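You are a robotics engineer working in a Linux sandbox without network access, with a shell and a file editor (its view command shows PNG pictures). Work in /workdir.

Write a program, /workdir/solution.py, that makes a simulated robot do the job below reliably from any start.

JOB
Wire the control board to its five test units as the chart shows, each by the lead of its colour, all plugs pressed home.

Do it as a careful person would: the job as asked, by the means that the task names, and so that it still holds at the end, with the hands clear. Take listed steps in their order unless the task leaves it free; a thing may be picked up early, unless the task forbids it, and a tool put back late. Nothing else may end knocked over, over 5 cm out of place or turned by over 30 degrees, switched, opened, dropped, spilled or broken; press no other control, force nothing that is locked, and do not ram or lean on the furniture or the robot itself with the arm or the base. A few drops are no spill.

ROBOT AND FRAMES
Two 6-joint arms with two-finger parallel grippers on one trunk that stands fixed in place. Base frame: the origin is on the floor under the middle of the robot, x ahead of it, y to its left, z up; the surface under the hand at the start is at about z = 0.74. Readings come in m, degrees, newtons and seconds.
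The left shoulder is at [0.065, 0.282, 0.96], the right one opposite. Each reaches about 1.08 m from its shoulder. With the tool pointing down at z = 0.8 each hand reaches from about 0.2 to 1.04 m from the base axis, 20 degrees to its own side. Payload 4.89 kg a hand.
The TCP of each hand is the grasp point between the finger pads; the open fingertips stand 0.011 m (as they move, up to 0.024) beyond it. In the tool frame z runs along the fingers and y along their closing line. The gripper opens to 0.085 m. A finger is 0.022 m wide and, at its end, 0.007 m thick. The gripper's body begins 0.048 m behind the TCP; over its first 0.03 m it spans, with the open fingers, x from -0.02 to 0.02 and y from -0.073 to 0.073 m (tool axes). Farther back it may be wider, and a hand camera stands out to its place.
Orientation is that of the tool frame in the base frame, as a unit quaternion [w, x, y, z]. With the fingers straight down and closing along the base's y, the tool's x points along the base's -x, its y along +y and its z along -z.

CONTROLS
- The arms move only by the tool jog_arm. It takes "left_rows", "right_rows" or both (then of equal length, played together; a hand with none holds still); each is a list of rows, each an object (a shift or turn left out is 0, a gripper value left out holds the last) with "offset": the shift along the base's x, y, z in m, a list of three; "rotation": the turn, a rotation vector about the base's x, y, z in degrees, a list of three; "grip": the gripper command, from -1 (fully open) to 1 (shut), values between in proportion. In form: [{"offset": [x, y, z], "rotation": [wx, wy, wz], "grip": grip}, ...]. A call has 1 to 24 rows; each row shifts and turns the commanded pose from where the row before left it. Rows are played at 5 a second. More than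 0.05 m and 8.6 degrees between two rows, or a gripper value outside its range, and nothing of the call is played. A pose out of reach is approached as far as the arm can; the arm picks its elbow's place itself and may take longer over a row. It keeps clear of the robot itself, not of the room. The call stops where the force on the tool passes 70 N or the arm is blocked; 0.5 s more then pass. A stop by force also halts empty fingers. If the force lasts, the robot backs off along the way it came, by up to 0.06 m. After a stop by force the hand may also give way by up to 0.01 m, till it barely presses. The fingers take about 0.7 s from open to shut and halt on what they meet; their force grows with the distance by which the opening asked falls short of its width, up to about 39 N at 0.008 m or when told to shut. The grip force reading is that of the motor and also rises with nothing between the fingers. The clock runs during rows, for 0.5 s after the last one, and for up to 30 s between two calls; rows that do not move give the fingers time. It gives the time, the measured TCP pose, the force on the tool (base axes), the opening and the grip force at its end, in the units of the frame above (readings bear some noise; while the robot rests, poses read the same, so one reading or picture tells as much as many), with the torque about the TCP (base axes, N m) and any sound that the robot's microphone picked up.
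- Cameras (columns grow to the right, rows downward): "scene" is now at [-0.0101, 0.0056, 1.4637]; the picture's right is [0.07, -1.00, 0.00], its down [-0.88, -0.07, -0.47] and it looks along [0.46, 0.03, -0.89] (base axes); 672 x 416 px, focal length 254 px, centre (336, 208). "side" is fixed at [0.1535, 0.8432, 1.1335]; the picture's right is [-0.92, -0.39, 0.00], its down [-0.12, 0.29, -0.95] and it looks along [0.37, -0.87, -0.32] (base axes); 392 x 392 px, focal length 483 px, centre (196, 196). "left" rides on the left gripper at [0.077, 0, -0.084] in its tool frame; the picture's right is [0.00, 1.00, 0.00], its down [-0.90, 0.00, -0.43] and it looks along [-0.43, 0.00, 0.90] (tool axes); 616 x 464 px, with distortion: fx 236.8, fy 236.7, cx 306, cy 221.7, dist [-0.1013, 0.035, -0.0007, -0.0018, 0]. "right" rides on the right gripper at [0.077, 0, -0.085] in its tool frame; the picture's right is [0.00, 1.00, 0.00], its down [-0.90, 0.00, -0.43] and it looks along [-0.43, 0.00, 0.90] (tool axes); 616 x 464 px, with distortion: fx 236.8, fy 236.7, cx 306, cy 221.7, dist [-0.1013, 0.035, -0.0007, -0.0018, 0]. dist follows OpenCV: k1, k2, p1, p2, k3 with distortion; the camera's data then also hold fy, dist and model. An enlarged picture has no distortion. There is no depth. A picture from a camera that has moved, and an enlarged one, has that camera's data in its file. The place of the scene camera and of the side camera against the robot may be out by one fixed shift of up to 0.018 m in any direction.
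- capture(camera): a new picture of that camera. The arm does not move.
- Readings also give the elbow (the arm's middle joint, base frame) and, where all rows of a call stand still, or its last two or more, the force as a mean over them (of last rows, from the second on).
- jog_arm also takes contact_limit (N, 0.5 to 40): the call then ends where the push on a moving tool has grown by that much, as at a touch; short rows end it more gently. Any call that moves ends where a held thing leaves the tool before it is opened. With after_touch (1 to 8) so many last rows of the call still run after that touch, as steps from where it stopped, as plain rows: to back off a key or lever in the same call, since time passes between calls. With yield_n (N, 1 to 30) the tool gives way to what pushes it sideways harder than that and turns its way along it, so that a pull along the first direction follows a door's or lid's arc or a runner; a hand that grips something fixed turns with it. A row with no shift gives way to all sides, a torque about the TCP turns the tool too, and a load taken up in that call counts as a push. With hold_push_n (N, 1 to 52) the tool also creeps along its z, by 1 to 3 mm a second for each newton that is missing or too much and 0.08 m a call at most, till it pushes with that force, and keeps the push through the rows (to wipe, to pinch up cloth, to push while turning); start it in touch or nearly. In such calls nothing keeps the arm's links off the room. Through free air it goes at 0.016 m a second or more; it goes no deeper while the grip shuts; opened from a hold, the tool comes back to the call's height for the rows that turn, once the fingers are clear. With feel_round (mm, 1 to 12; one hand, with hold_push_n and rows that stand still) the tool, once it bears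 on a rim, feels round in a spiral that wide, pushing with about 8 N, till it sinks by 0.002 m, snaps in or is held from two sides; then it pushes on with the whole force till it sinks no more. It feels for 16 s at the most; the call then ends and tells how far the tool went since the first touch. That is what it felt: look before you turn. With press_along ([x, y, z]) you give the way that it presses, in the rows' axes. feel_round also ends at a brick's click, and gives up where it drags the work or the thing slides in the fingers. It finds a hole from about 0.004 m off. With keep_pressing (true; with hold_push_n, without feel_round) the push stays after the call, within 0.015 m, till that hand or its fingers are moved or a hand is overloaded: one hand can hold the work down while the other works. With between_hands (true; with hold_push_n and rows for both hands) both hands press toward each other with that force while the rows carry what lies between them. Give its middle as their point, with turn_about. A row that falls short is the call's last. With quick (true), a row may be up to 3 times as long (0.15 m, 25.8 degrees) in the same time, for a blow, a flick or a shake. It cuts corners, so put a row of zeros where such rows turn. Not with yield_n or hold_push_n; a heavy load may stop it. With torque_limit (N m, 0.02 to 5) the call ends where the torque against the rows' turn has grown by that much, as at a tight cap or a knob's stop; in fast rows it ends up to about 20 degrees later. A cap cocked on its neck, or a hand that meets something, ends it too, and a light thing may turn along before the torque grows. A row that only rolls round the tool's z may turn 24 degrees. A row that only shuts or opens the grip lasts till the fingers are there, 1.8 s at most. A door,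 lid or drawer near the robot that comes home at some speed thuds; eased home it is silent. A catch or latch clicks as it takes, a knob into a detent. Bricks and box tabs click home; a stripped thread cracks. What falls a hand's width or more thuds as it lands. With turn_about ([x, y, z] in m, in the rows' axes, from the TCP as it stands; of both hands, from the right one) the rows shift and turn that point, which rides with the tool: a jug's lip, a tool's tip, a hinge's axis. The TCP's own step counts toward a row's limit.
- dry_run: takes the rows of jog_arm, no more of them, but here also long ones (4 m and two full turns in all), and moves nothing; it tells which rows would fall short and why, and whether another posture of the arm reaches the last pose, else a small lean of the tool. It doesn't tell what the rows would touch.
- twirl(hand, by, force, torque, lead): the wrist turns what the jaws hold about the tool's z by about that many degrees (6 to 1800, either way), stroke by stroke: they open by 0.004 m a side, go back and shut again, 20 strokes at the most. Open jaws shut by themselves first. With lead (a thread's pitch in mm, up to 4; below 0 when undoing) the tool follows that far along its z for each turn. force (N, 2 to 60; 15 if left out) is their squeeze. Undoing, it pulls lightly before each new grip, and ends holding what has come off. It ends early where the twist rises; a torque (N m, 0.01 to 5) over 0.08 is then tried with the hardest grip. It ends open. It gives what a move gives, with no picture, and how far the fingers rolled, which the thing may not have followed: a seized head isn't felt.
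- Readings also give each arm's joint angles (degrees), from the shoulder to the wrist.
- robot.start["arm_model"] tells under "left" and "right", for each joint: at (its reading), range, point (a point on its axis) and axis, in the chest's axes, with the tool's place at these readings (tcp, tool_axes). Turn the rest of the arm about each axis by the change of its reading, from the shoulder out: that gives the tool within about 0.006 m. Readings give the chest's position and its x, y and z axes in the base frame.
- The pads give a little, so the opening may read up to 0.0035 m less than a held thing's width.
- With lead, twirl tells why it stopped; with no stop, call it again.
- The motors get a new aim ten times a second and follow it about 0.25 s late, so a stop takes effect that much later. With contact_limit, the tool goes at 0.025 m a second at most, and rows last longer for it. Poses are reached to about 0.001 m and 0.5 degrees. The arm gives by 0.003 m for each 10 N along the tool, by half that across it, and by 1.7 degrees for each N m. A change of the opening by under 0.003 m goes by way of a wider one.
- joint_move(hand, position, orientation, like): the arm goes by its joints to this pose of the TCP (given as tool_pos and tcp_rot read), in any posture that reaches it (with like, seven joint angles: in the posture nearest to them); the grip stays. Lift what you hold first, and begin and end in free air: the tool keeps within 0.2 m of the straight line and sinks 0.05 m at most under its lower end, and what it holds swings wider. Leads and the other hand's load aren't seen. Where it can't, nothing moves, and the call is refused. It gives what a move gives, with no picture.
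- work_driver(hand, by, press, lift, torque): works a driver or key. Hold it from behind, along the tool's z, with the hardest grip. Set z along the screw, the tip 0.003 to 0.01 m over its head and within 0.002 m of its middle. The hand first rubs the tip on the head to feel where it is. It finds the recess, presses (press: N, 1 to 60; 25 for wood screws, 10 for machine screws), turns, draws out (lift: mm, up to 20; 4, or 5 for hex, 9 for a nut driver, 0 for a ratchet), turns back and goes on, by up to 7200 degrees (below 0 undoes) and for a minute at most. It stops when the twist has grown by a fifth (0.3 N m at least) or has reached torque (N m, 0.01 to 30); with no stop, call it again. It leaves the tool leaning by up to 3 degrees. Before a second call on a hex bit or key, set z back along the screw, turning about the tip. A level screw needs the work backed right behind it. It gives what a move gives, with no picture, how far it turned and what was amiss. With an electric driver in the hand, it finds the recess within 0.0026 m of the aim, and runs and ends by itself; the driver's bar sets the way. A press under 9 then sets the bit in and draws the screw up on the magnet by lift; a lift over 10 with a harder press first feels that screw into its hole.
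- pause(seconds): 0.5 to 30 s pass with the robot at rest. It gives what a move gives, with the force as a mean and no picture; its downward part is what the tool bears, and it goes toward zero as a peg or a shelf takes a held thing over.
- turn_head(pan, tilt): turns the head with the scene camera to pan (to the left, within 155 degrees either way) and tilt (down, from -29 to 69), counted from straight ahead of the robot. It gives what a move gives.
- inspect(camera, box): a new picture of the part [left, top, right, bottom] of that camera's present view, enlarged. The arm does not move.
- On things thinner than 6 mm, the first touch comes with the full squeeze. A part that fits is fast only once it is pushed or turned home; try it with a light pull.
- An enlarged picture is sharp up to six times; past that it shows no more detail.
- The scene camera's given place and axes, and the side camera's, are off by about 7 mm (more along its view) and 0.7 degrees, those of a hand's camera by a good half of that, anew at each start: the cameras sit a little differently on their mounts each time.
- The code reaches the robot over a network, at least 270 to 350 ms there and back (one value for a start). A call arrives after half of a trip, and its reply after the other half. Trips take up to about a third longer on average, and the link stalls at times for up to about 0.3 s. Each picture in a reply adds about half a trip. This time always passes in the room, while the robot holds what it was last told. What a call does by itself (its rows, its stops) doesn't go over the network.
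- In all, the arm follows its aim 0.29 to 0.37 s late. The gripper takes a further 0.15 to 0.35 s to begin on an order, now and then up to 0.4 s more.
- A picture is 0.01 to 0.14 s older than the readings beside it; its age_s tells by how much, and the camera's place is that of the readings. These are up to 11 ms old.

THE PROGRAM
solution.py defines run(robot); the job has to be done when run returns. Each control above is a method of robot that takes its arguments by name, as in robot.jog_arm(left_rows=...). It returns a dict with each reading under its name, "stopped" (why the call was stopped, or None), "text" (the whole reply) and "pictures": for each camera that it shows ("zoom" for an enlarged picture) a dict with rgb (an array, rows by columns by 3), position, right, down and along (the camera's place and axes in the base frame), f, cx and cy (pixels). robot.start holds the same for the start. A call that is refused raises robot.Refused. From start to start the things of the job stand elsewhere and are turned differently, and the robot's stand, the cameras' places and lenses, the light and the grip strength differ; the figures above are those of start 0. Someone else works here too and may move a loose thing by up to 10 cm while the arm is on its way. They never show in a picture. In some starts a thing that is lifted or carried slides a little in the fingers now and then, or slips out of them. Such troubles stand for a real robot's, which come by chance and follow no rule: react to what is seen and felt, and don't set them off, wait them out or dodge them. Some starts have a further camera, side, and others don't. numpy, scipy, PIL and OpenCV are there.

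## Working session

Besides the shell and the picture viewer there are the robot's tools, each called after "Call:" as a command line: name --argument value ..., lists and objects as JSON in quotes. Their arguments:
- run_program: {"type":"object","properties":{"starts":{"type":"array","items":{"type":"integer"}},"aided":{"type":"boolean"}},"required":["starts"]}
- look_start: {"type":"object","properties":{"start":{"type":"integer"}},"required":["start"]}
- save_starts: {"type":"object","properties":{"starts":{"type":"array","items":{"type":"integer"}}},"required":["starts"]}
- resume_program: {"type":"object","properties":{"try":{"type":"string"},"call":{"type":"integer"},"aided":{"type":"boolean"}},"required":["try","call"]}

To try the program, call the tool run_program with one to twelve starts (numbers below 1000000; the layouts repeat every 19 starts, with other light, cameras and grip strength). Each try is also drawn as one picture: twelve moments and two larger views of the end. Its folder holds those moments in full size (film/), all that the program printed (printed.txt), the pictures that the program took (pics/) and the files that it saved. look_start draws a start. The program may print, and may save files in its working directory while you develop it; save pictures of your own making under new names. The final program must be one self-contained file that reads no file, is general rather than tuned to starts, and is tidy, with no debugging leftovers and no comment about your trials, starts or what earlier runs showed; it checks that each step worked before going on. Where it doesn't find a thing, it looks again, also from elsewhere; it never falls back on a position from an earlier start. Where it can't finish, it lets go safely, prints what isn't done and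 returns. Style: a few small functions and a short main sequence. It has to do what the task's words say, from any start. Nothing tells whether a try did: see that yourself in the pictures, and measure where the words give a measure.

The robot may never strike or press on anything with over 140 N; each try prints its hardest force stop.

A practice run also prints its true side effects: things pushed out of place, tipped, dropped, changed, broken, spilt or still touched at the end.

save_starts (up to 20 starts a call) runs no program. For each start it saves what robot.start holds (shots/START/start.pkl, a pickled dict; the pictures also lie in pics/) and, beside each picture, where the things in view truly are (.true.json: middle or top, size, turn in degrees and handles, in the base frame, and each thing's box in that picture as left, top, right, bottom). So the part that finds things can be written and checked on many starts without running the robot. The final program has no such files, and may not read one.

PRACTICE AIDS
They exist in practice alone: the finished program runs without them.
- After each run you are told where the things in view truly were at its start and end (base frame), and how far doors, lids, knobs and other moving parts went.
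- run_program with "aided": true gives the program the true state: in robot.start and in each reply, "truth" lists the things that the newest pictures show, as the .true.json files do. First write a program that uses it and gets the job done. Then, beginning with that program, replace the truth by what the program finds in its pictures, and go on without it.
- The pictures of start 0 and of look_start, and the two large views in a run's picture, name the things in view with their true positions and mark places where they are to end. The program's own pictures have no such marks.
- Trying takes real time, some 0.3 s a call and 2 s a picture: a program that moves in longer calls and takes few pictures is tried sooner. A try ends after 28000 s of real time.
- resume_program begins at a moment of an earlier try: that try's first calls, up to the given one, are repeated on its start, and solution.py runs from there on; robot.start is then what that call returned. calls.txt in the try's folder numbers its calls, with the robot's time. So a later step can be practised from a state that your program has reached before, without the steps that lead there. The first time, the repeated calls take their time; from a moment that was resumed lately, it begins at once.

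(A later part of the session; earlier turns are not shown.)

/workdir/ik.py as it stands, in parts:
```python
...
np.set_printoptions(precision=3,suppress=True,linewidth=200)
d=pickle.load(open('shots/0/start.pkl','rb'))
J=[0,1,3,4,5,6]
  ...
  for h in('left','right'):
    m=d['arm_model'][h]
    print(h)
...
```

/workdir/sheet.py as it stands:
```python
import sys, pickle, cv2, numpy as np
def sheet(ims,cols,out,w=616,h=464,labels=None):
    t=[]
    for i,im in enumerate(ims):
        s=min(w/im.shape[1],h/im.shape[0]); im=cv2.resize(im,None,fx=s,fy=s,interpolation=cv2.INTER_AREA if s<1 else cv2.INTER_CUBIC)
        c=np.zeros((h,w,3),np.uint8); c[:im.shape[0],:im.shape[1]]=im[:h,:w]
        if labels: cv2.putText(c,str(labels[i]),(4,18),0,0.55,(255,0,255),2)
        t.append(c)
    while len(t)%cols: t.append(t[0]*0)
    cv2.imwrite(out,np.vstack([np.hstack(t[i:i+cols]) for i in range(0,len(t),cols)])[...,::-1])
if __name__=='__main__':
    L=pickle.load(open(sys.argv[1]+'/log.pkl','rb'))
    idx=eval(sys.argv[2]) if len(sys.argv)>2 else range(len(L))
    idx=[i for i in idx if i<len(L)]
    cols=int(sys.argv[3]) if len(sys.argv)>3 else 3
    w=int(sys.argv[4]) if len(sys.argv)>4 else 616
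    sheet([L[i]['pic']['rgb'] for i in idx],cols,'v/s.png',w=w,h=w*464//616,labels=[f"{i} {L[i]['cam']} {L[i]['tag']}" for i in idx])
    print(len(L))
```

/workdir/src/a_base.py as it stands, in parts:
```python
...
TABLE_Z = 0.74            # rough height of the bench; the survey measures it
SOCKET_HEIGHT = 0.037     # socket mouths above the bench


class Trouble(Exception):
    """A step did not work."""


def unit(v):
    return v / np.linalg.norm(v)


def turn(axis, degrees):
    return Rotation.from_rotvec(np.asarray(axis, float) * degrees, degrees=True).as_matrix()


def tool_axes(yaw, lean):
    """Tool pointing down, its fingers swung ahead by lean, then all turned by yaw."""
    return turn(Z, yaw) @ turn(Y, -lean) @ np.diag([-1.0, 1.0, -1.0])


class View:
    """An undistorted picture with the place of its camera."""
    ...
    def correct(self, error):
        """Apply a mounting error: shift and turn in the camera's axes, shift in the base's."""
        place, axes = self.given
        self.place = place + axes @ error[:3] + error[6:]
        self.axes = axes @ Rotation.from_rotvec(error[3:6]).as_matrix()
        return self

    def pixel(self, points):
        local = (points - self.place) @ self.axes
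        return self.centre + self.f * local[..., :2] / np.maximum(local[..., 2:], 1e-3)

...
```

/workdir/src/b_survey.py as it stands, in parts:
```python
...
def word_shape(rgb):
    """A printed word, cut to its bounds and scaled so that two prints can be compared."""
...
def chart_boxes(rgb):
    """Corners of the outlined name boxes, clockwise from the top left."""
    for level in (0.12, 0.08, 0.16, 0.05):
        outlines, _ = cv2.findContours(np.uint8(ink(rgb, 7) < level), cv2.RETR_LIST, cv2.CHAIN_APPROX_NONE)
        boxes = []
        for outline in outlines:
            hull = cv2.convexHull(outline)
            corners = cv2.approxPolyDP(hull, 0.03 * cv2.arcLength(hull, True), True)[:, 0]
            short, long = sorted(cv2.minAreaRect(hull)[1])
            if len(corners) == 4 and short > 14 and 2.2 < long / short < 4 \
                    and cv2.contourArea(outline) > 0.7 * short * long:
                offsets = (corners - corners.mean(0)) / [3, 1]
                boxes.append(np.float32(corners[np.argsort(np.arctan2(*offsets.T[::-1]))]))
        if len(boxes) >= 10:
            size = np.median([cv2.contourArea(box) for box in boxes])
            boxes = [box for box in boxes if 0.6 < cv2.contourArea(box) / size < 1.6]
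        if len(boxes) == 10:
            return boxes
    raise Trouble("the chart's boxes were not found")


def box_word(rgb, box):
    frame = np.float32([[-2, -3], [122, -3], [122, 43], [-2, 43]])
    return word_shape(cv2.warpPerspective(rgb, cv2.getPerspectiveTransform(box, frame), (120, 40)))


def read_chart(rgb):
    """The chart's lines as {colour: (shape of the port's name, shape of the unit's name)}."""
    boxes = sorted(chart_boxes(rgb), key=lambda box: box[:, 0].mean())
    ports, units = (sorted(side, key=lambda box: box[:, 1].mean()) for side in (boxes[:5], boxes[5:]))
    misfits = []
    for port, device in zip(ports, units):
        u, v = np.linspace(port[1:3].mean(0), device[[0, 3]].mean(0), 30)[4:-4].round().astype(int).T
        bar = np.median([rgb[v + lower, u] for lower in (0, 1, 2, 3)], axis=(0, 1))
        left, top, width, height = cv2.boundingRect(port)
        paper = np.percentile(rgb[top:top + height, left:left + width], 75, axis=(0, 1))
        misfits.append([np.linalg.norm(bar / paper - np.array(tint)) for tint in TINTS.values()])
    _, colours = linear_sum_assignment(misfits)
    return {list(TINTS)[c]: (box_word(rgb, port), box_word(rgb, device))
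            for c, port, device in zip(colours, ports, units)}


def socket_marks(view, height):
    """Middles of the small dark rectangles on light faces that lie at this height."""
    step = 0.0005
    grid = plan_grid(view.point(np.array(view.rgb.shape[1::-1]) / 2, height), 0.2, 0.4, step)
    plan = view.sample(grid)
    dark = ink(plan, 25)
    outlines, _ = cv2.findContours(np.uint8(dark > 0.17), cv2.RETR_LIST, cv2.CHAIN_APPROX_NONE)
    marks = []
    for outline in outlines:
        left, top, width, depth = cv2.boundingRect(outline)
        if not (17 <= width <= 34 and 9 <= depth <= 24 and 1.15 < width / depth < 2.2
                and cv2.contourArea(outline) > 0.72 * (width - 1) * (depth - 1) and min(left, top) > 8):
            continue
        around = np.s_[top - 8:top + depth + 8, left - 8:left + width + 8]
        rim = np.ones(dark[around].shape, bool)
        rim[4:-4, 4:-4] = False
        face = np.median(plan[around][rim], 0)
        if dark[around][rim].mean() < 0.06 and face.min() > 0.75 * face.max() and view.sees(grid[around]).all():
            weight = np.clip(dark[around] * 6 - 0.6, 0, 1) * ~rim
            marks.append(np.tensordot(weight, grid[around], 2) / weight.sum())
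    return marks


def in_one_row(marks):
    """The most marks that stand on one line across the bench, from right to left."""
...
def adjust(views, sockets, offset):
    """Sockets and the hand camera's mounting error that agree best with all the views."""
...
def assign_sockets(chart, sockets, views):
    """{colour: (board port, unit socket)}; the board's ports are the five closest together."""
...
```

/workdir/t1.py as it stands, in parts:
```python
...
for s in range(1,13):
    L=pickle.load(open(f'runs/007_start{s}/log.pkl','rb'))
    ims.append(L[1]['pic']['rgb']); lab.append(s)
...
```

View /workdir/v/s.png

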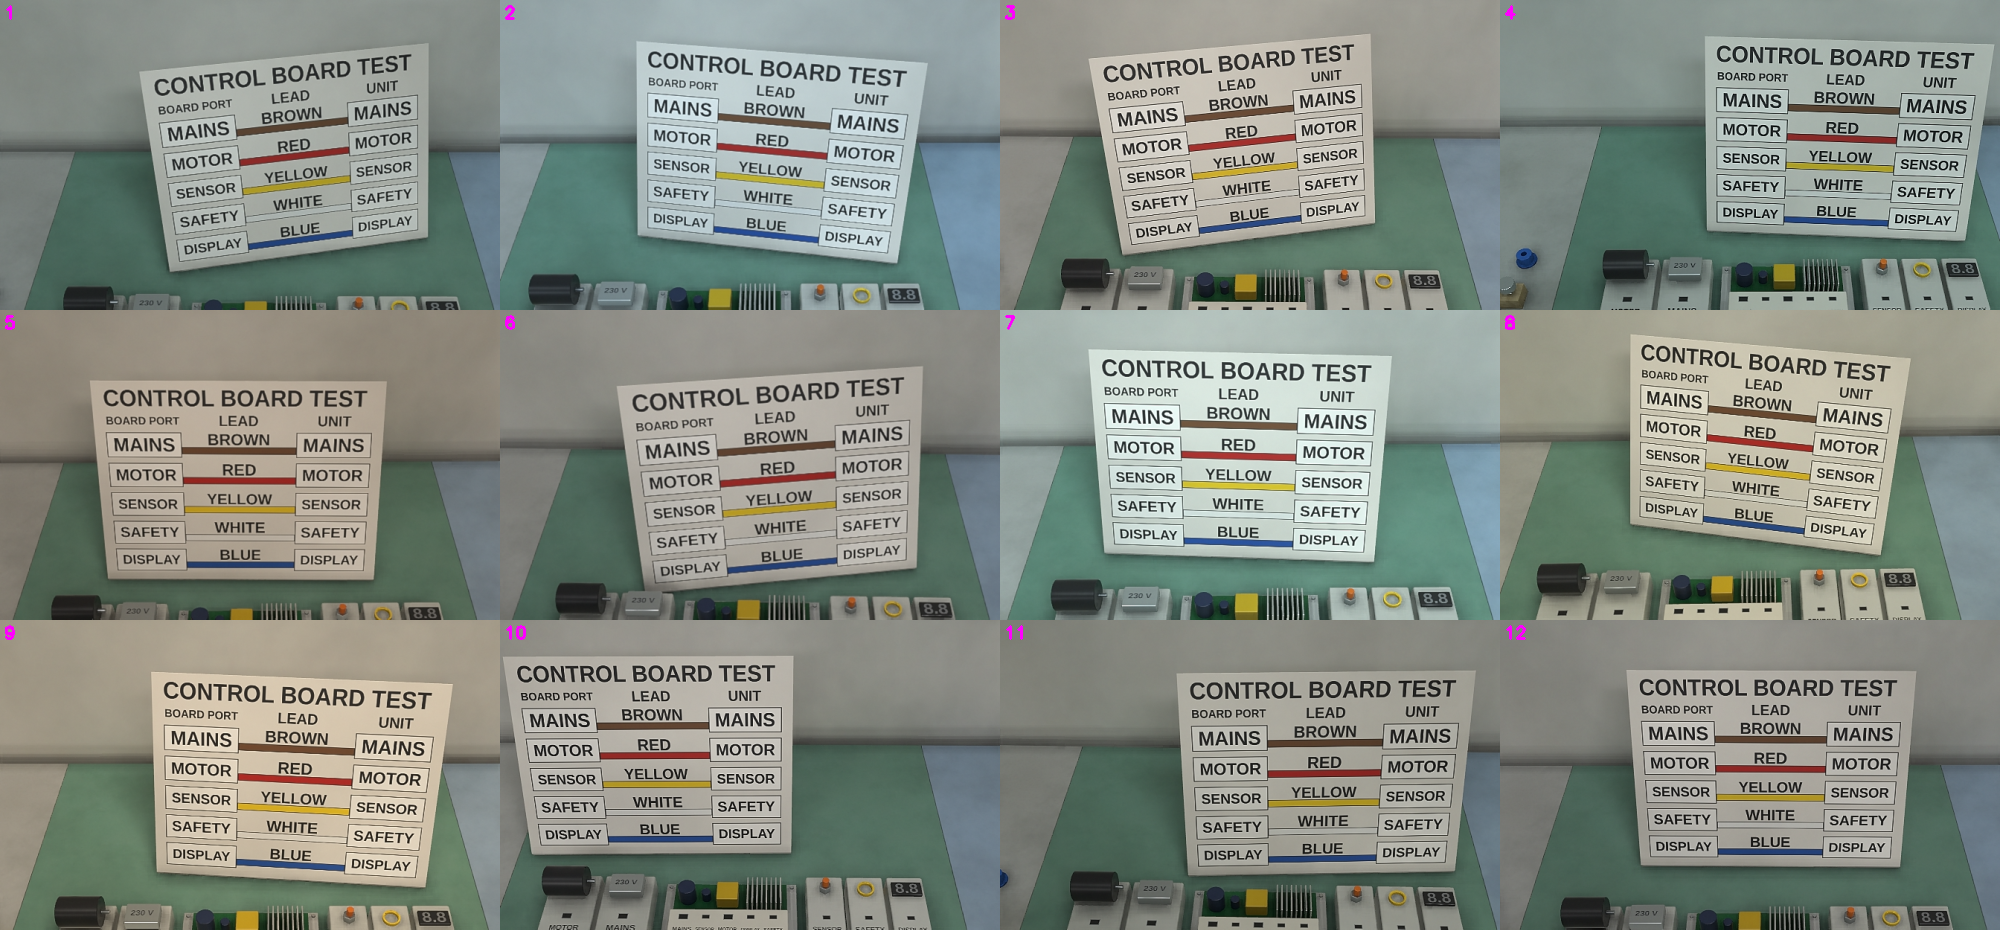

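```bash
cd /workdir && sed -i 's/ink(rgb, 7) < level/ink(rgb, 21) < level/' src/b_survey.py && time python3 t3.py
```

```text
1 ['brown', 'red', 'yellow', 'blue', 'white']
10 [4, 6, 7, 6, 4]
[-1.942 -1.09  13.564] [-0.315 -0.124  0.153] [ 0.451 -0.002  0.77 ] 0.05607860511742827 0.101183481822909 [-259.978 -199.964 -139.962  -64.016  -32.024    0.      31.98    64.014  150.005  230.052]
{'brown': [7, 8], 'red': [5, 9], 'yellow': [6, 2], 'blue': [3, 1], 'white': [4, 0]}
2 ['brown', 'blue', 'white', 'red', 'yellow']
10 [7, 7, 8, 6, 3]
[ 1.795 -2.67  -3.283] [-0.076 -0.413 -0.033] [0.45  0.049 0.771] 0.07748108811692236 0.10850564994806589 [-260.128 -200.055 -140.033  -64.01   -32.025    0.      31.941   63.949  149.897  230.048]
{'brown': [7, 8], 'blue': [5, 9], 'white': [6, 2], 'red': [3, 1], 'yellow': [4, 0]}
3 ['blue', 'red', 'yellow', 'white', 'brown']
8 [6, 8, 8, 8, 5]
[ 3.638 -0.968  0.573] [ 0.059 -0.134  0.401] [ 0.499 -0.002  0.769] 0.06537404854081037 0.020010317478631696 [-259.77  -199.812 -139.871  -63.973  -32.027    0.      31.961   63.938  149.955  229.901]
{'blue': [7, 8], 'red': [5, 9], 'yellow': [6, 2], 'white': [3, 1], 'brown': [4, 0]}
4 ['brown', 'blue', 'red', 'yellow', 'white']
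10 [3, 9, 7, 7, 7]
[-1.276  2.851 -0.187] [ 0.059 -0.041  0.13 ] [ 0.5   -0.053  0.786] 0.04732301625762564 0.0423978451351034 [-260.05  -200.051 -140.088  -64.092  -32.071    0.      32.028   64.086  150.235  230.165]
{'brown': [7, 8], 'blue': [5, 9], 'red': [6, 2], 'yellow': [3, 1], 'white': [4, 0]}
5 ['blue', 'red', 'yellow', 'brown', 'white']
10 [4, 7, 8, 7, 5]
[-2.62   0.471 -0.568] [-0.578  0.616  0.111] [ 0.449 -0.002  0.77 ] 0.07009209697309639 0.04935922068666926 [-260.148 -200.075 -140.083  -64.079  -32.069    0.      31.989   63.995  149.915  229.879]
{'blue': [7, 8], 'red': [5, 9], 'yellow': [6, 2], 'brown': [3, 1], 'white': [4, 0]}
6 ['blue', 'yellow', 'red', 'brown', 'white']
10 [4, 7, 7, 7, 4]
[-3.258  2.314 -4.249] [ 0.032  0.164 -0.087] [ 0.449 -0.002  0.782] 0.1079584827977771 0.035620528238322555 [-260.037 -200.063 -140.074  -64.022  -31.999    0.      31.969   63.993  150.025  230.128]
{'blue': [7, 8], 'yellow': [5, 9], 'red': [6, 2], 'brown': [3, 1], 'white': [4, 0]}
7 ['brown', 'yellow', 'white', 'red', 'blue']
10 [4, 7, 7, 7, 4]
[ 1.525 -0.774 -3.609] [ 0.304 -0.316 -0.103] [ 0.45  -0.002  0.778] 0.06383984456248608 0.08367487185148231 [-259.884 -199.841 -139.942  -64.001  -32.012    0.      31.957   63.996  150.083  230.132]
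{'brown': [7, 8], 'yellow': [5, 9], 'white': [6, 2], 'red': [3, 1], 'blue': [4, 0]}
8 ['blue', 'brown', 'yellow', 'red', 'white']
10 [7, 7, 7, 8, 3]
[-1.471  3.094  4.537] [ 0.043 -0.206 -0.094] [0.501 0.048 0.772] 0.07532497161902126 0.042103558611668236 [-260.026 -199.978 -140.071  -64.082  -32.039    0.      31.991   64.007  149.878  229.874]
{'blue': [7, 8], 'brown': [5, 9], 'yellow': [6, 2], 'red': [3, 1], 'white': [4, 0]}
9 ['brown', 'yellow', 'white', 'red', 'blue']
10 [4, 6, 8, 6, 4]
[-2.796 -1.938 -4.084] [-0.154  0.089 -0.08 ] [ 0.449 -0.002  0.778] 0.09825822657638424 0.03573307167473647 [-260.034 -199.974 -140.039  -64.047  -32.016    0.      32.      64.025  150.005  230.051]
{'brown': [7, 8], 'yellow': [5, 9], 'white': [6, 2], 'red': [3, 1], 'blue': [4, 0]}
10 ['white', 'yellow', 'blue', 'brown', 'red']
10 [7, 7, 7, 8, 4]
[ 3.954 -1.188 -2.507] [ 0.053  0.173 -0.31 ] [0.501 0.048 0.781] 0.05790268889211815 0.050436290232689966 [-259.919 -199.858 -140.018  -63.978  -31.992    0.      31.961   63.937  149.817  229.582]
{'white': [7, 8], 'yellow': [5, 9], 'blue': [6, 2], 'brown': [3, 1], 'red': [4, 0]}
11 ['blue', 'brown', 'red', 'yellow', 'white']
9 [5, 7, 8, 7, 5]
[ 1.549 -0.821  1.322] [-0.418  0.09   0.136] [ 0.501 -0.002  0.774] 0.08425438290370663 0.038848885637124846 [-259.812 -199.835 -139.917  -64.019  -32.028    0.      31.948   63.963  149.941  230.002]
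{'blue': [7, 8], 'brown': [5, 9], 'red': [6, 2], 'yellow': [3, 1], 'white': [4, 0]}
12 ['brown', 'red', 'yellow', 'white', 'blue']
10 [4, 7, 7, 6, 4]
[-1.812 -3.479 -4.091] [-0.053 -0.437 -0.273] [ 0.449 -0.002  0.779] 0.057522517516712585 0.0669451463887434 [-260.033 -199.977 -139.975  -64.04   -32.047    0.      32.055   64.099  150.035  230.102]
{'brown': [7, 8], 'red': [5, 9], 'yellow': [6, 2], 'white': [3, 1], 'blue': [4, 0]}
real	0m34.915s
user	0m33.726s
sys	0m2.803s
```

```bash
cd /workdir && python3 - <<'E'
s=open('src/b_survey.py').read()
old=s[s.index("def box_word"):s.index("def socket_marks")]
new='''def straightened(rgb, corners):
    frame = np.float32([[-2, -3], [122, -3], [122, 43], [-2, 43]])
    return cv2.warpPerspective(rgb, cv2.getPerspectiveTransform(np.float32(corners), frame), (120, 40))


def read_chart(rgb):
    """The chart's lines as {colour: (shape of the port's name, shape of the unit's name)}."""
    boxes = sorted(chart_boxes(rgb), key=lambda box: box[:, 0].mean())
    ports, units = (sorted(side, key=lambda box: box[:, 1].mean()) for side in (boxes[:5], boxes[5:]))
    names, misfits = [], []
    for port, device in zip(ports, units):
        names.append([word_shape(straightened(rgb, box)) for box in (port, device)])
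        paper = np.percentile(straightened(rgb, port), 75, axis=(0, 1))
        between = straightened(rgb, [port[1], device[0], device[3], port[2]]) / paper
        lines = cv2.blur(np.float32(np.percentile(between, 75, axis=1)), (1, 5))
        bar = lines[lines.sum(1).argmin()]
        misfits.append([np.linalg.norm(bar - tint) for tint in TINTS.values()])
    _, colours = linear_sum_assignment(misfits)
    return {list(TINTS)[colour]: pair for colour, pair in zip(colours, names)}


'''
open('src/b_survey.py','w').write(s.replace(old,new))
s=open('src/a_base.py').read()
s=s.replace('''above the bench

''','''above the bench
LABEL_BEFORE = 0.024      # a socket's name is printed this far in front of it
TINTS = {"brown": (0.5, 0.33, 0.22), "red": (0.8, 0.18, 0.16), "yellow": (0.95, 0.8, 0.2),
         "white": (1.0, 1.0, 1.0), "blue": (0.16, 0.32, 0.7)}

''',1)
open('src/a_base.py','w').write(s)
E
cat > t3.py <<'E'
import pickle, sys
src=open('src/a_base.py').read()+open('src/b_survey.py').read().replace("        misfits.append(","        print(bar.round(2),end='')\n        misfits.append(")
exec(src)
for s in range(1,13):
    L=pickle.load(open(f'runs/007_start{s}/log.pkl','rb'))
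    print(s,list(read_chart(L[1]['pic']['rgb'].astype(np.float32))))
d=pickle.load(open('shots/0/start.pkl','rb'))
print(d['arm_model']['left']); print(d['text'][-600:])
E
python3 t3.py; grep -h -A3 "fall short" runs/007_start1/printed.txt | cut -c1-1500; cat runs/007_start1/calls.txt | tail -3
```

```text
[0.43 0.33 0.26][0.69 0.22 0.21][0.86 0.76 0.31][0.8 0.8 0.8][0.21 0.35 0.64]1 ['brown', 'red', 'yellow', 'white', 'blue']
[0.46 0.34 0.27][0.7  0.23 0.23][0.84 0.76 0.39][0.82 0.83 0.83][0.24 0.38 0.66]2 ['brown', 'red', 'yellow', 'white', 'blue']
[0.43 0.34 0.28][0.66 0.26 0.25][0.96 0.83 0.21][0.76 0.75 0.75][0.23 0.35 0.61]3 ['brown', 'red', 'yellow', 'white', 'blue']
[0.42 0.32 0.25][0.59 0.24 0.23][0.79 0.71 0.36][0.93 0.92 0.9 ][0.24 0.35 0.58]4 ['brown', 'red', 'yellow', 'white', 'blue']
[0.45 0.33 0.25][0.7  0.23 0.21][0.76 0.67 0.33][0.88 0.88 0.87][0.22 0.35 0.64]5 ['brown', 'red', 'yellow', 'white', 'blue']
[0.46 0.33 0.25][0.74 0.22 0.21][0.8  0.72 0.4 ][0.81 0.8  0.8 ][0.24 0.37 0.66]6 ['brown', 'red', 'yellow', 'white', 'blue']
[0.45 0.34 0.27][0.71 0.24 0.23][0.84 0.76 0.37][0.83 0.84 0.83][0.23 0.36 0.64]7 ['brown', 'red', 'yellow', 'white', 'blue']
[0.44 0.33 0.25][0.67 0.23 0.21][0.95 0.82 0.18][0.86 0.87 0.86][0.22 0.35 0.61]8 ['brown', 'red', 'yellow', 'white', 'blue']
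[0.46 0.33 0.24][0.76 0.21 0.19][0.8  0.72 0.38][0.78 0.77 0.76][0.24 0.36 0.63]9 ['brown', 'red', 'yellow', 'white', 'blue']
[0.45 0.34 0.26][0.62 0.26 0.25][0.81 0.72 0.36][0.88 0.88 0.88][0.22 0.34 0.6 ]10 ['brown', 'red', 'yellow', 'white', 'blue']
[0.4  0.31 0.25][0.66 0.22 0.21][0.86 0.76 0.29][0.85 0.85 0.84][0.23 0.36 0.66]11 ['brown', 'red', 'yellow', 'white', 'blue']
[0.43 0.32 0.25][0.6  0.26 0.25][0.88 0.78 0.31][0.84 0.84 0.83][0.22 0.34 0.61]12 ['brown', 'red', 'yellow', 'white', 'blue']
{'at': [-2.24, 12.06, 0.0, 94.48, 106.54, 89.98, -2.23], 'range': [[-170.0, 170.0], [-95.0, 112.0], [0.0, 0.0], [2.0, 164.0], [-66.0, 273.0], [-170.0, 170.0], [-175.0, 175.0]], 'point': [[0.06, 0.42, 0.0], [0.0654, 0.2821, 0.0], [0.0654, 0.2821, 0.0], [0.149, 0.4165, 0.4156], [0.5245, 0.4311, 0.3041], [0.5294, 0.3042, 0.3041], [0.6294, 0.3081, 0.2041]], 'axis': [[0.0, 0.0, -1.0], [-0.039, 0.9992, 0.0], [0.0, 0.0, 0.0], [-0.039, 0.9992, 0.0], [0.039, -0.9992, 0.0], [0.9992, 0.039, 0.0002], [-0.0002, 0.0003, 1.0]], 'slides': [False, False, False, False, False, False, False], 'tcp': [0.6294, 0.3081, 0.0621], 'tool_axes': [[-1.0, -0.0002, -0.0002], [-0.0002, 1.0, -0.0003], [0.0002, -0.0003, -1.0]]}
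ft_torque: [0.01, -0.02, 0.02]
left_finger_gap: 0.0851
left_grasp_force: 0.0
left_joint angles: [-2.2, 12.1, 0.0, 94.5, 106.5, 90.0, -2.2]
left_elbow: [0.1524, 0.4164, 1.3782]
right_tool_pos: [0.6071, -0.2862, 0.9996]
right_tcp_rot: [0.0, 0.0, 1.0, 0.0]
right_force: [0.9, -0.2, -0.5]
right_torque: [-0.01, -0.01, 0.01]
right_finger_gap: 0.0851
right_grasp_force: 0.0
right_joint angles: [0.0, 10.8, 0.0, 99.5, 110.3, 90.0, 0.0]
right_elbow: [0.1376, -0.4147, 1.3774]
chest position: [0.0001, 0.0001, 0.9601]
chest axes: [[1.0, 0.0, 0.0], [0.0, 1.0, 0.0], [0.0, 0.0, 1.0]]
head pan, tilt: [4.2, 62.3]
{'stopped': None, 'text': 'left hand would fall short: row 2, 3 (row 2: the arm would meet the other arm; short by 0.25 m and 0.0 degrees; no clear posture reaches the last pose from here)', 'left hand would fall short': 'row 2, 3 (row 2: the arm would meet the other arm; short by 0.25 m and 0.0 degrees; no clear posture reaches the last pose from here)', 'truth': [{'name': 'brown lead', 'centre': [0.331, -0.167, 0.743], 'corners': [[0.31, -0.235, 0.742], [0.346, -0.236, 0.742], [0.362, -0.083, 0.746], [0.314, -0.079, 0.748]], 'top_z': 0.748}, {'name': 'brown plug', 'centre': [0.316, -0.059, 0.747], 'size': [0.016, 0.013, 0.042], 'yaw': -5.0, 'tilt': 88, 'foot_top_z': [0.74, 0.754]}, {'name': 'brown plug', 'centre': [0.364, -0.063, 0.746], 'size': [0.016, 0.013, 0.042], 'yaw': -5.0, 'tilt': 90, 'foot_top_z': [0.74, 0.753]}, {'name': 'red lead', 'centre': [0.262, -0.297, 0.743], 'corners': [[0.239, -0.363, 0.742], [0.276, -0.37, 0.742], [0.289, -0.212, 0.746], [0.241, -0.21, 0.746]], 'top_z': 0.746}, {'name': 'red plug', 'centre': [0.242, -0.19, 0.746], 'size': [0.016, 0.013, 0.042], 'yaw': -2.0, 'tilt': 90, 'foot_top_z': [0.74, 0.753]}, {'name': 'red plug', 'centre': [0.29, -0.192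, 0.746], 'size': [0.016, 0.013, 0.042], 'yaw': -2.0, 'tilt': 90, 'foot_top_z': [0.74, 0.753]}, {'name': 'yellow lead', 'centre': [0.343, 0.221, 0.743], 'corners': [[0.299, 0.298, 0.746], [0.34, 0.15, 0.742], [0.371, 0.154, 0.742], [0.345, 0.31, 0.746]], 'top_z': 0.746}, {'name': 'yellow plug', 'cent
32 50.1 s jog_arm
33 50.6 s inspect
34 51.1 s dry_run
```

```bash
cd /workdir && cat > src/c_hand.py <<'E'
# ---------------------------------------------------------------- the working hand

def tool_angles(axes):
    """Yaw, lean and roll of a tool frame, the yaw within the wrist's range."""
    yaw, pitch, roll = Rotation.from_matrix(axes @ tool_axes(0, 0).T).as_euler("ZYX", degrees=True)
    return np.array([(yaw + 225) % 360 - 225, -pitch, roll])


class Hand:
    """The left hand: its moves, its readings and its camera."""

    def __init__(self, robot):
        self.robot = robot
        self.reading = robot.start
        self.camera_error = np.zeros(9)
        self.lens = robot.start["pictures"]["left"]

    @property
    def place(self):
        return np.array(self.reading["left_tool_pos"])

    @property
    def axes(self):
        return Rotation.from_quat(np.roll(self.reading["left_tcp_rot"], -1)).as_matrix()

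    @property
    def gap(self):
        return self.reading["left_finger_gap"]

    @property
    def force(self):
        return np.array(self.reading["left_force"])

    def rows(self, poses, step=0.04, twist=8.0):
        """Rows that lead from the present pose through the given (place, axes) poses."""
        rows, place, axes = [], self.place, self.axes
        for goal, goal_axes in poses:
            first, last = tool_angles(axes), tool_angles(goal_axes)
            count = int(max(np.linalg.norm(goal - place) / step, np.linalg.norm(last - first) / twist)) + 1
            for angles in np.linspace(first, last, count + 1)[1:]:
                change = Rotation.from_matrix(tool_axes(*angles) @ axes.T).as_rotvec(degrees=True)
                rows.append({"offset": ((goal - place) / count).tolist(), "rotation": change.tolist()})
                axes = tool_axes(*angles)
            place = goal
        return rows

    def play(self, rows, **options):
        for first in range(0, len(rows), 24):
            self.reading = self.robot.jog_arm(left_rows=rows[first:first + 24], **options)
            if self.reading["stopped"]:
                return False
        return True

    def move(self, *poses, grip=None, step=0.04, **options):
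        rows = self.rows(poses, step)
        if grip is not None:
            rows[0]["grip"] = grip
        return self.play(rows + [{}], **options)

    def settle(self, place, axes, **options):
        """Go to a pose and take out what the joints' play leaves of an error."""
        for _ in range(3):
            if not self.move((place, axes), **options):
                return False
            if np.linalg.norm(self.place - place) < 0.0005:
                break
        return np.linalg.norm(self.place - place) < 0.003

    def reaches(self, *poses):
        return "would fall short" not in self.robot.dry_run(left_rows=self.rows(poses, 0.25, 40))["text"]

    def camera_offset(self):
        """Place and axes of the camera in the tool's frame, as it is mounted by design."""
        start = Hand(self.robot)
        axes = np.array([self.lens[k] for k in ("right", "down", "along")]).T
        return (self.lens["position"] - start.place) @ start.axes, start.axes.T @ axes

    def look(self, centre=None, radius=0.04):
        """A picture from the hand's camera, enlarged around a point if one is given."""
        height, width = self.lens["rgb"].shape[:2]
        box = [0, 0, width, height]
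        if centre is not None:
            place, axes = self.camera_offset()
            local = ((centre - self.place) @ self.axes - place) @ axes
            lens = np.array([[self.lens["f"], 0, self.lens["cx"]], [0, self.lens["f"], self.lens["cy"]], Z])
            middle = cv2.projectPoints(local[None], np.zeros(3), np.zeros(3), lens,
                                       np.array(self.lens.get("dist", np.zeros(5)), float))[0].ravel()
            half = np.array([4 / 3, 1]) * np.clip(self.lens["f"] * radius / max(local[2], 0.05), 39, height / 2.1)
            middle = np.clip(middle, half, [width, height] - half)
            box = np.r_[middle - half, middle + half].round().astype(int).tolist()
        return View(self.robot.inspect(camera="left", box=box)["pictures"]["zoom"]).correct(self.camera_error)


def park_right(robot):
    shift = np.array([0.45, -0.33, 1.36]) - robot.start["right_tool_pos"]
    count = int(np.linalg.norm(shift) / 0.04) + 1
    robot.jog_arm(right_rows=[{"offset": (shift / count).tolist()}] * count)


def look_at_chart(hand):
    """Read the chart with the head's camera, from several angles if need be."""
    hand.move((np.array([0.33, 0.42, 1.15]), tool_axes(0, 0)))
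    for pan, tilt, reach in ((0, 50, 0.4), (0, 42, 0.3), (-8, 46, 0.3), (8, 46, 0.3), (0, 40, 0.55)):
        hand.robot.turn_head(pan=pan, tilt=tilt)
        scene = View(hand.robot.capture(camera="scene")["pictures"]["scene"])
        corners = [[x, y + 0.012 * pan, z] for x, z in ((0.55, TABLE_Z), (0.85, 1.03)) for y in (-reach, reach)]
        pixels = np.clip(scene.pixel(np.array(corners)), 0, scene.rgb.shape[1::-1])
        box = np.r_[pixels.min(0), pixels.max(0)].astype(int).tolist()
        try:
            return read_chart(View(hand.robot.inspect(camera="scene", box=box)["pictures"]["zoom"]).rgb)
        except Trouble:
            continue
    raise Trouble("the chart could not be read")


def find_row(hand):
    """Rough places of the ten sockets."""
    height, marks = TABLE_Z + SOCKET_HEIGHT, []
    for x, y in ((0.47, 0.17), (0.47, 0.0), (0.47, -0.17), (0.42, -0.28), (0.51, -0.08), (0.51, 0.1), (0.42, 0.28)):
        hand.move((np.array([x, y, 0.93]), tool_axes(0, 0)))
        for mark in socket_marks(hand.look(np.array([x - 0.01, y, height]), 0.13), height):
            if all(np.linalg.norm(mark - other) > 0.016 for other in marks):
                marks.append(mark)
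        if len(in_one_row(marks)) == 10:
            return in_one_row(marks)
    raise Trouble("the ten sockets were not found")


def survey(hand, chart):
    """Measure the sockets, calibrate the hand's camera on them and tell which lead goes where."""
    row = find_row(hand)
    stations = [(row[8:], 0, 0), (row[6:9], 0, 40), (row[3:8], -70, -10), (row[3:8], 0, 0), (row[3:8], 70, -10),
                (row[3:8], 0, -40), (row[:3], 0, 0), (row[1:4], 0, 40)]
    views, mounts, gaps = [], [], []
    for group, yaw, lean in stations:
        middle = group.mean(0)
        hand.move((middle + 0.1 * Z + (0.012 + 0.001 * abs(lean)) * turn(Z, yaw) @ X * -np.sign(lean - 1), tool_axes(yaw, lean)))
        views.append(hand.look(middle - 0.01 * X, 0.085))
        mounts.append(np.c_[views[-1].given[1], np.eye(3)])
        gaps.append(views[-1].given[0] - hand.place)
    offset = -np.linalg.lstsq(np.vstack(mounts), np.hstack(gaps), rcond=None)[0][3:]
    sockets, hand.camera_error = adjust(views, row, offset)
    return assign_sockets(chart, sockets, views)


E
python3 - <<'E'
s=open('/workdir/src/a_base.py').read()
s=s.replace('''def tool_axes(yaw, lean):
    """Tool pointing down, its fingers swung ahead by lean, then all turned by yaw."""
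    return turn(Z, yaw) @ turn(Y, -lean) @ np.diag([-1.0, 1.0, -1.0])''','''def tool_axes(yaw, lean, roll=0):
    """Tool pointing down, its fingers swung aside by roll and ahead by lean, then turned by yaw."""
    return turn(Z, yaw) @ turn(Y, -lean) @ turn(X, roll) @ np.diag([-1.0, 1.0, -1.0])''')
open('/workdir/src/a_base.py','w').write(s)
E
cat > src/dev.py <<'E'
# ---- development only
import pickle, sys
np.set_printoptions(precision=4, suppress=True, linewidth=200)
LOG = []
TAG = ['']
DETAIL = open('detail.txt', 'w', buffering=1)
def note(*a):
    print(*a, file=DETAIL)
class Spy:
    def __init__(s, robot):
        s.robot = robot; s.start = robot.start; s.Refused = robot.Refused; s.last = robot.start; s.truth = None; s.n = 0; s.hand = None
    def __getattr__(s, name):
        f = getattr(s.robot, name)
        def call(**k):
            r = f(**k); s.n += 1
            if 'left_tool_pos' in r:
                s.last = r
                known = ('time_s', 'left_', 'right_', 'chest', 'head pan')
                extra = [l for l in r['text'].split('\n') if l and not l.startswith(known)]
                note(f"  #{s.n} t={r['time_s']} {name}", len(k.get('left_rows', [])), {a: b for a, b in k.items() if 'rows' not in a}, r['left_tool_pos'],
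                     tool_angles(Rotation.from_quat(np.roll(r['left_tcp_rot'], -1)).as_matrix()).round(1), 'F', r['left_force'], 'gap', r['left_finger_gap'], r['stopped'] or '', *extra)
            if name == 'dry_run' and 'would fall short' in r['text']:
                note(f"  #{s.n} dry", r['text'][:200])
            if name == 'inspect':
                p = dict(r['pictures']['zoom']); p['rgb'] = cv2.imencode('.png', p['rgb'])[1]
                s.truth = r.get('truth')
                LOG.append(dict(tag=TAG[0], cam=k['camera'], pic=p, n=s.n, truth=s.truth, err=None if s.hand is None else s.hand.camera_error,
                                r={a: b for a, b in s.last.items() if a.startswith('left_') or a == 'time_s'}))
                with open('log.pkl', 'ab') as o: pickle.dump(LOG[-1], o)
                note(f"  #{s.n} pic {len(LOG) - 1} {TAG[0]}")
            return r
        return call
E
cat > src/proto.py <<'E'
def true_plugs(robot, colour, sockets):
    out = []
    for t in robot.truth:
        if t['name'] == colour + ' plug':
            c = np.array(t['centre'])
            if min(np.linalg.norm(c - s - 0.012 * Z) for s in sockets) > 0.004:
                a = np.radians(t['yaw'] + 90); k = np.radians(t['tilt'])
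                out.append((c, np.array([np.cos(a) * np.sin(k), np.sin(a) * np.sin(k), -np.cos(k)]), t))
    return out
def overview(hand, tag):
    TAG[0] = tag
    hand.move((np.r_[hand.place[:2], 0.98], hand.axes), (np.array([0.45, 0.03, 1.0]), tool_axes(0, -10)), grip=-1)
    hand.look()
def one(hand, colour, socket, both, first, mode):
    robot = hand.robot
    overview(hand, 'over ' + colour)
    P = true_plugs(robot, colour, both)
    if not P: return 'noplug'
    sgn = 1 if both[1][1] < both[0][1] else -1
    c, a, t = max(P, key=lambda p: sgn * p[0][0])
    note('PLUG', colour, first, t)
    TAG[0] = 'close ' + colour
    for s in (-1, 1):
        hand.move((np.array([c[0] + 0.05, c[1] + s * 0.07, 0.94]), tool_axes(0, -10)))
        hand.look(c, 0.04)
    yaw = np.degrees(np.arctan2(a[1], a[0])) - 180
    pitch = np.degrees(np.arcsin(a[2]))
    ax = tool_axes(yaw, -45)
    h = unit(a * [1, 1, 0])
    p = c - 0.0155 * h; p[2] = max(0.7655, c[2] + 0.0175)
    if not hand.reaches((np.r_[p[:2], 0.94], ax), (p, ax)): return 'unreach %d' % (yaw + 90)
    hand.move((np.r_[p[:2], 0.92], ax), (p + 0.04 * Z, ax), grip=0.25)
    TAG[0] = 'pre ' + colour
    hand.look(c, 0.03)
    P = true_plugs(robot, colour, both)
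    if P:
        c2, a2, t = min(P, key=lambda q: np.linalg.norm(q[0] - c))
        if np.linalg.norm(c2 - c) > 0.003: return 'moved %.3f' % np.linalg.norm(c2 - c)
    hand.settle(p + 0.008 * Z, ax)
    hand.move((p, ax), contact_limit=8)
    hand.play([{'grip': 1}, {}])
    gap = hand.gap
    tip = (c + 0.021 * a - hand.place) @ hand.axes
    hand.move((p + 0.03 * Z, ax))
    TAG[0] = 'held ' + colour
    hand.look(hand.place + hand.axes @ (tip * 0.7), 0.025)
    if hand.gap < 0.008: return 'empty'
    lean = 45 + pitch * 0.5
    fin = tool_axes(0, lean)
    goal = socket - fin @ tip
    up = np.r_[p[:2], 0.88]
    front = np.r_[goal[0] - 0.05, goal[1], 0.88]
    if mode == 0:
        hand.move((up, ax), (up, tool_axes(yaw, lean)), (front, fin), (goal + [-0.03, 0, 0.008], fin))
    else:
        hand.move((up, ax), (front, tool_axes(0, 0)), (front, fin), (goal + [-0.03, 0, 0.008], fin))
    TAG[0] = 'front ' + colour
    hand.look(hand.place + hand.axes @ (tip * 0.7), 0.025)
    if hand.gap < 0.008: return 'dropped'
    T = [t for t in robot.truth if t['name'] == colour + ' plug']
    if T:
        t = min(T, key=lambda t: np.linalg.norm(t['centre'] - hand.place))
        note('INHAND', t, 'exp centre', hand.place + hand.axes @ tip + 0.021 * Z)
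    hand.move((goal + [-0.02, 0, 0.003], fin), (goal + [0.006, 0, 0.003], fin), step=0.01)
    hand.settle(goal + 0.003 * Z, fin)
    TAG[0] = 'above ' + colour
    hand.look(socket + 0.01 * Z, 0.035)
    hand.play([{}] * 5, hold_push_n=16, feel_round=5, press_along=[0, 0, -1])
    depth = goal[2] - hand.place[2]; snap = 'snap' in hand.reading['text']
    TAG[0] = 'home ' + colour
    hand.look(socket + 0.01 * Z, 0.035)
    hand.play([{'grip': 0.5}, {}])
    hand.move((hand.place - 0.04 * hand.axes[:, 2], fin))
    TAG[0] = 'left ' + colour
    hand.look(socket + 0.015 * Z, 0.04)
    hand.move((hand.place + [-0.04, 0, 0.03], fin))
    return ('ok' if snap else 'FAIL') + ' d%.1f g%.1f y%d' % (depth * 1e3, gap * 1e3, (yaw + 270) % 360 - 180)
def run(robot):
    robot = Spy(robot); hand = robot.hand = Hand(robot)
    park_right(robot)
    TAG[0] = 'chart'; chart = look_at_chart(hand)
    TAG[0] = 'row'; wiring = survey(hand, chart)
    note(wiring, hand.camera_error)
    res = []
    for colour in ('brown', 'white', 'yellow', 'red', 'blue'):
        for i in (0, 1):
            for k in range(2):
                r = one(hand, colour, wiring[colour][i], wiring[colour], i == 0, 0)
                note('RESULT', colour, i, r); res.append(f'{colour[:2]}{i} {r}')
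                if not r.startswith(('moved', 'dropped', 'empty')): break
    overview(hand, 'end')
    print('; '.join(res))
E
cat src/a_base.py src/b_survey.py src/c_hand.py src/dev.py src/proto.py > solution.py && python3 -c "import ast;ast.parse(open('solution.py').read())"
```

```text
(no output)
```

Call:
run_program --starts '[1,2,3,4]' --aided true

```text
start 1: the program ran to its end; ended at 573 s after 304 calls; force stops 0; side effects: none; picture: runs/008_start1/film.png
truly, at the start (base frame, m): brown lead middle [0.331, -0.167, 0.743]; brown plug middle [0.316, -0.059, 0.747], turned -5.0 degrees; brown plug middle [0.364, -0.063, 0.746], turned -5.0 degrees; red lead middle [0.262, -0.297, 0.743]; red plug middle [0.242, -0.19, 0.746], turned -2.0 degrees; red plug middle [0.29, -0.192, 0.746], turned -2.0 degrees; yellow lead middle [0.343, 0.221, 0.743]; yellow plug middle [0.294, 0.318, 0.746], turned 14.0 degrees; yellow plug middle [0.341, 0.329, 0.746], turned 14.0 degrees; white lead middle [0.351, 0.065, 0.743]; white plug middle [0.316, 0.167, 0.746], turned 6.0 degrees; white plug middle [0.364, 0.172, 0.746], turned 6.0 degrees; blue lead middle [0.3, -0.039, 0.743]; blue plug middle [0.23, 0.044, 0.746], turned 27.0 degrees; blue plug middle [0.273, 0.066, 0.746], turned 27.0 degrees; wiring chart middle [0.723, -0.03, 0.873], turned -80.0 degrees
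truly, at the end (base frame, m): brown lead middle [0.477, 0.071, 0.791]; brown plug middle [0.449, 0.084, 0.788], turned 90.0 degrees; brown plug middle [0.393, -0.035, 0.765], turned 90.0 degrees; red lead middle [0.449, -0.056, 0.778]; red plug middle [0.449, 0.021, 0.788], turned 90.0 degrees; red plug middle [0.32, -0.15, 0.747], turned -60.0 degrees; yellow lead middle [0.388, -0.067, 0.761]; yellow plug middle [0.394, 0.06, 0.746], turned -5.0 degrees; yellow plug middle [0.498, -0.081, 0.751], turned -97.0 degrees; white lead middle [0.352, -0.22, 0.744]; white plug middle [0.355, -0.11, 0.748], turned -167.0 degrees; white plug middle [0.365, -0.159, 0.753], turned 126.0 degrees; blue lead middle [0.461, -0.117, 0.807]; blue plug middle [0.404, -0.196, 0.75], turned -154.0 degrees; blue plug middle [0.45, -0.013, 0.789], turned 89.0 degrees; wiring chart middle [0.723, -0.03, 0.873], turned -80.0 degrees
br0 ok d10.5 g16.0 y-5; br1 empty; br1 empty; wh0 FAIL d12.8 g14.0 y4; wh1 FAIL d0.0 g13.1 y49; ye0 FAIL d-66.0 g12.9 y11; ye1 FAIL d11.4 g18.6 y127; re0 ok d10.2 g16.2 y-2; re1 unreach -60; bl0 ok d9.2 g13.3 y17; bl1 FAIL d12.1 g24.3 y156

start 2: the program ran to its end; ended at 577 s after 325 calls; force stops 1, the hardest at 70 N; side effects: none; picture: runs/008_start2/film.png
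truly, at the start (base frame, m): brown lead middle [0.38, -0.091, 0.743]; brown plug middle [0.329, 0.003, 0.746], turned 19.0 degrees; brown plug middle [0.374, 0.019, 0.746], turned 19.0 degrees; red lead middle [0.286, -0.166, 0.743]; red plug middle [0.24, -0.067, 0.746], turned 12.0 degrees; red plug middle [0.287, -0.057, 0.746], turned 12.0 degrees; yellow lead middle [0.374, 0.276, 0.743]; yellow plug middle [0.366, 0.384, 0.746], turned -9.0 degrees; yellow plug middle [0.414, 0.377, 0.746], turned -9.0 degrees; white lead middle [0.366, 0.116, 0.743]; white plug middle [0.325, 0.206, 0.746], turned 26.0 degrees; white plug middle [0.368, 0.228, 0.746], turned 26.0 degrees; blue lead middle [0.223, 0.024, 0.743]; blue plug middle [0.243, 0.13, 0.746], turned -24.0 degrees; blue plug middle [0.287, 0.111, 0.746], turned -24.0 degrees; wiring chart middle [0.711, -0.004, 0.873], turned -98.0 degrees
truly, at the end (base frame, m): brown lead middle [0.48, 0.215, 0.8]; brown plug middle [0.451, 0.135, 0.789], turned 90.0 degrees; brown plug middle [0.402, 0.233, 0.754], turned -42.0 degrees; red lead middle [0.459, 0.133, 0.812]; red plug middle [0.45, 0.07, 0.788], turned 89.0 degrees; red plug middle [0.374, 0.11, 0.754], turned 65.0 degrees; yellow lead middle [0.344, 0.24, 0.749]; yellow plug middle [0.342, 0.341, 0.747], turned -169.0 degrees; yellow plug middle [0.383, 0.322, 0.749], turned 109.0 degrees; white lead middle [0.334, 0.102, 0.743]; white plug middle [0.32, 0.209, 0.746], turned 7.0 degrees; white plug middle [0.395, 0.193, 0.746], turned 7.0 degrees; blue lead middle [0.444, -0.053, 0.798]; blue plug middle [0.371, -0.103, 0.749], turned -154.0 degrees; blue plug middle [0.45, 0.037, 0.788], turned 89.0 degrees; wiring chart middle [0.711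, -0.004, 0.873], turned -98.0 degrees
br0 ok d10.9 g15.7 y19; br1 FAIL d9.4 g24.4 y-28; wh0 FAIL d-59.1 g13.2 y27; wh1 empty; wh1 empty; ye0 FAIL d-62.9 g13.0 y-9; ye1 empty; ye1 empty; re0 ok d10.5 g16.2 y12; re1 FAIL d-64.4 g27.5 y79; bl0 ok d4.6 g13.3 y-24; bl1 FAIL d13.0 g24.1 y134

start 3: the program ran to its end; ended at 556 s after 323 calls; force stops 1, the hardest at 91 N; side effects: none; picture: runs/008_start3/film.png
truly, at the start (base frame, m): brown lead middle [0.373, -0.162, 0.743]; brown plug middle [0.375, -0.053, 0.746], turned -14.0 degrees; brown plug middle [0.422, -0.065, 0.746], turned -15.0 degrees; red lead middle [0.304, -0.255, 0.743]; red plug middle [0.286, -0.147, 0.746], turned -4.0 degrees; red plug middle [0.334, -0.15, 0.747], turned -4.0 degrees; yellow lead middle [0.279, 0.205, 0.743]; yellow plug middle [0.297, 0.312, 0.746], turned -22.0 degrees; yellow plug middle [0.341, 0.294, 0.746], turned -22.0 degrees; white lead middle [0.426, 0.163, 0.743]; white plug middle [0.385, 0.262, 0.746], turned 14.0 degrees; white plug middle [0.432, 0.273, 0.746], turned 14.0 degrees; blue lead middle [0.32, -0.067, 0.743]; blue plug middle [0.296, 0.009, 0.746], turned 35.0 degrees; blue plug middle [0.335, 0.036, 0.746], turned 35.0 degrees; spares carton middle [0.405, -0.4, 0.75], turned -85.0 degrees
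truly, at the end (base frame, m): brown lead middle [0.537, 0.056, 0.794]; brown plug middle [0.502, 0.083, 0.793], turned 90.0 degrees; brown plug middle [0.448, -0.038, 0.756], turned 72.0 degrees; red lead middle [0.553, 0.202, 0.826]; red plug middle [0.499, 0.12, 0.781], turned -22.0 degrees; red plug middle [0.498, 0.25, 0.789], turned 90.0 degrees; yellow lead middle [0.389, -0.009, 0.747]; yellow plug middle [0.399, 0.152, 0.746], turned -10.0 degrees; yellow plug middle [0.481, -0.123, 0.783], turned -155.0 degrees; white lead middle [0.512, -0.095, 0.803]; white plug middle [0.436, -0.01, 0.754], turned 83.0 degrees; white plug middle [0.5, -0.044, 0.788], turned 90.0 degrees; blue lead middle [0.525, -0.136, 0.853]; blue plug middle [0.499, -0.24, 0.788], turned 90.0 degrees; blue plug middle [0.5, -0.012, 0.788], turned 89.0 degrees; wiring chart middle [0.759, 0.034, 0.873], turned -80.0 degrees
br0 FAIL d8.3 g16.1 y-14; br1 empty; br1 empty; wh0 ok d10.0 g13.2 y14; wh1 empty; wh1 empty; ye0 FAIL d-62.7 g12.8 y-22; ye1 FAIL d-0.5 g18.2 y128; re0 FAIL d1.6 g15.8 y-4; re1 ok d6.3 g15.9 y95; bl0 ok d9.6 g12.9 y34; bl1 ok d10.6 g12.7 y74

start 4: the program ran to its end; ended at 544 s after 313 calls; force stops 0; side effects: none; picture: runs/008_start4/film.png
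truly, at the start (base frame, m): brown lead middle [0.397, -0.177, 0.743]; brown plug middle [0.374, -0.071, 0.746], turned -1.0 degrees; brown plug middle [0.422, -0.072, 0.746], turned -1.0 degrees; red lead middle [0.361, -0.286, 0.743]; red plug middle [0.301, -0.196, 0.746], turned 21.0 degrees; red plug middle [0.345, -0.179, 0.747], turned 21.0 degrees; yellow lead middle [0.406, 0.169, 0.743]; yellow plug middle [0.332, 0.249, 0.746], turned 30.0 degrees; yellow plug middle [0.374, 0.273, 0.746], turned 30.0 degrees; white lead middle [0.335, 0.048, 0.743]; white plug middle [0.312, 0.154, 0.746], turned -1.0 degrees; white plug middle [0.36, 0.153, 0.746], turned -1.0 degrees; blue lead middle [0.322, -0.097, 0.743]; blue plug middle [0.295, -0.006, 0.746], turned 24.0 degrees; blue plug middle [0.339, 0.013, 0.747], turned 24.0 degrees; thumb bolt middle [0.525, 0.38, 0.763], turned -90.0 degrees
truly, at the end (base frame, m): brown lead middle [0.55, 0.096, 0.797]; brown plug middle [0.5, 0.035, 0.788], turned 90.0 degrees; brown plug middle [0.491, 0.112, 0.783], turned -28.0 degrees; red lead middle [0.483, 0.006, 0.789]; red plug middle [0.5, -0.031, 0.788], turned 88.0 degrees; red plug middle [0.442, 0.141, 0.748], turned 117.0 degrees; yellow lead middle [0.491, -0.175, 0.779]; yellow plug middle [0.427, -0.044, 0.752], turned -143.0 degrees; yellow plug middle [0.42, -0.19, 0.753], turned -56.0 degrees; white lead middle [0.435, -0.033, 0.772]; white plug middle [0.318, 0.082, 0.746], turned 37.0 degrees; white plug middle [0.502, -0.089, 0.791], turned 92.0 degrees; blue lead middle [0.527, -0.183, 0.813]; blue plug middle [0.5, -0.29, 0.788], turned 91.0 degrees; blue plug middle [0.499, -0.062, 0.788], turned 91.0 degrees; wiring chart middle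 [0.743, -0.116, 0.873], turned -93.0 degrees
br0 ok d9.9 g15.9 y-1; br1 empty; br1 FAIL d10.2 g24.3 y33; wh0 ok d9.3 g12.9 y-1; wh1 unreach -151; ye0 FAIL d-66.1 g13.2 y30; ye1 FAIL d7.2 g18.3 y168; re0 ok d9.7 g15.9 y21; re1 FAIL d6.5 g13.7 y-51; bl0 ok d8.7 g12.3 y-3; bl1 ok d9.8 g12.9 y65
```

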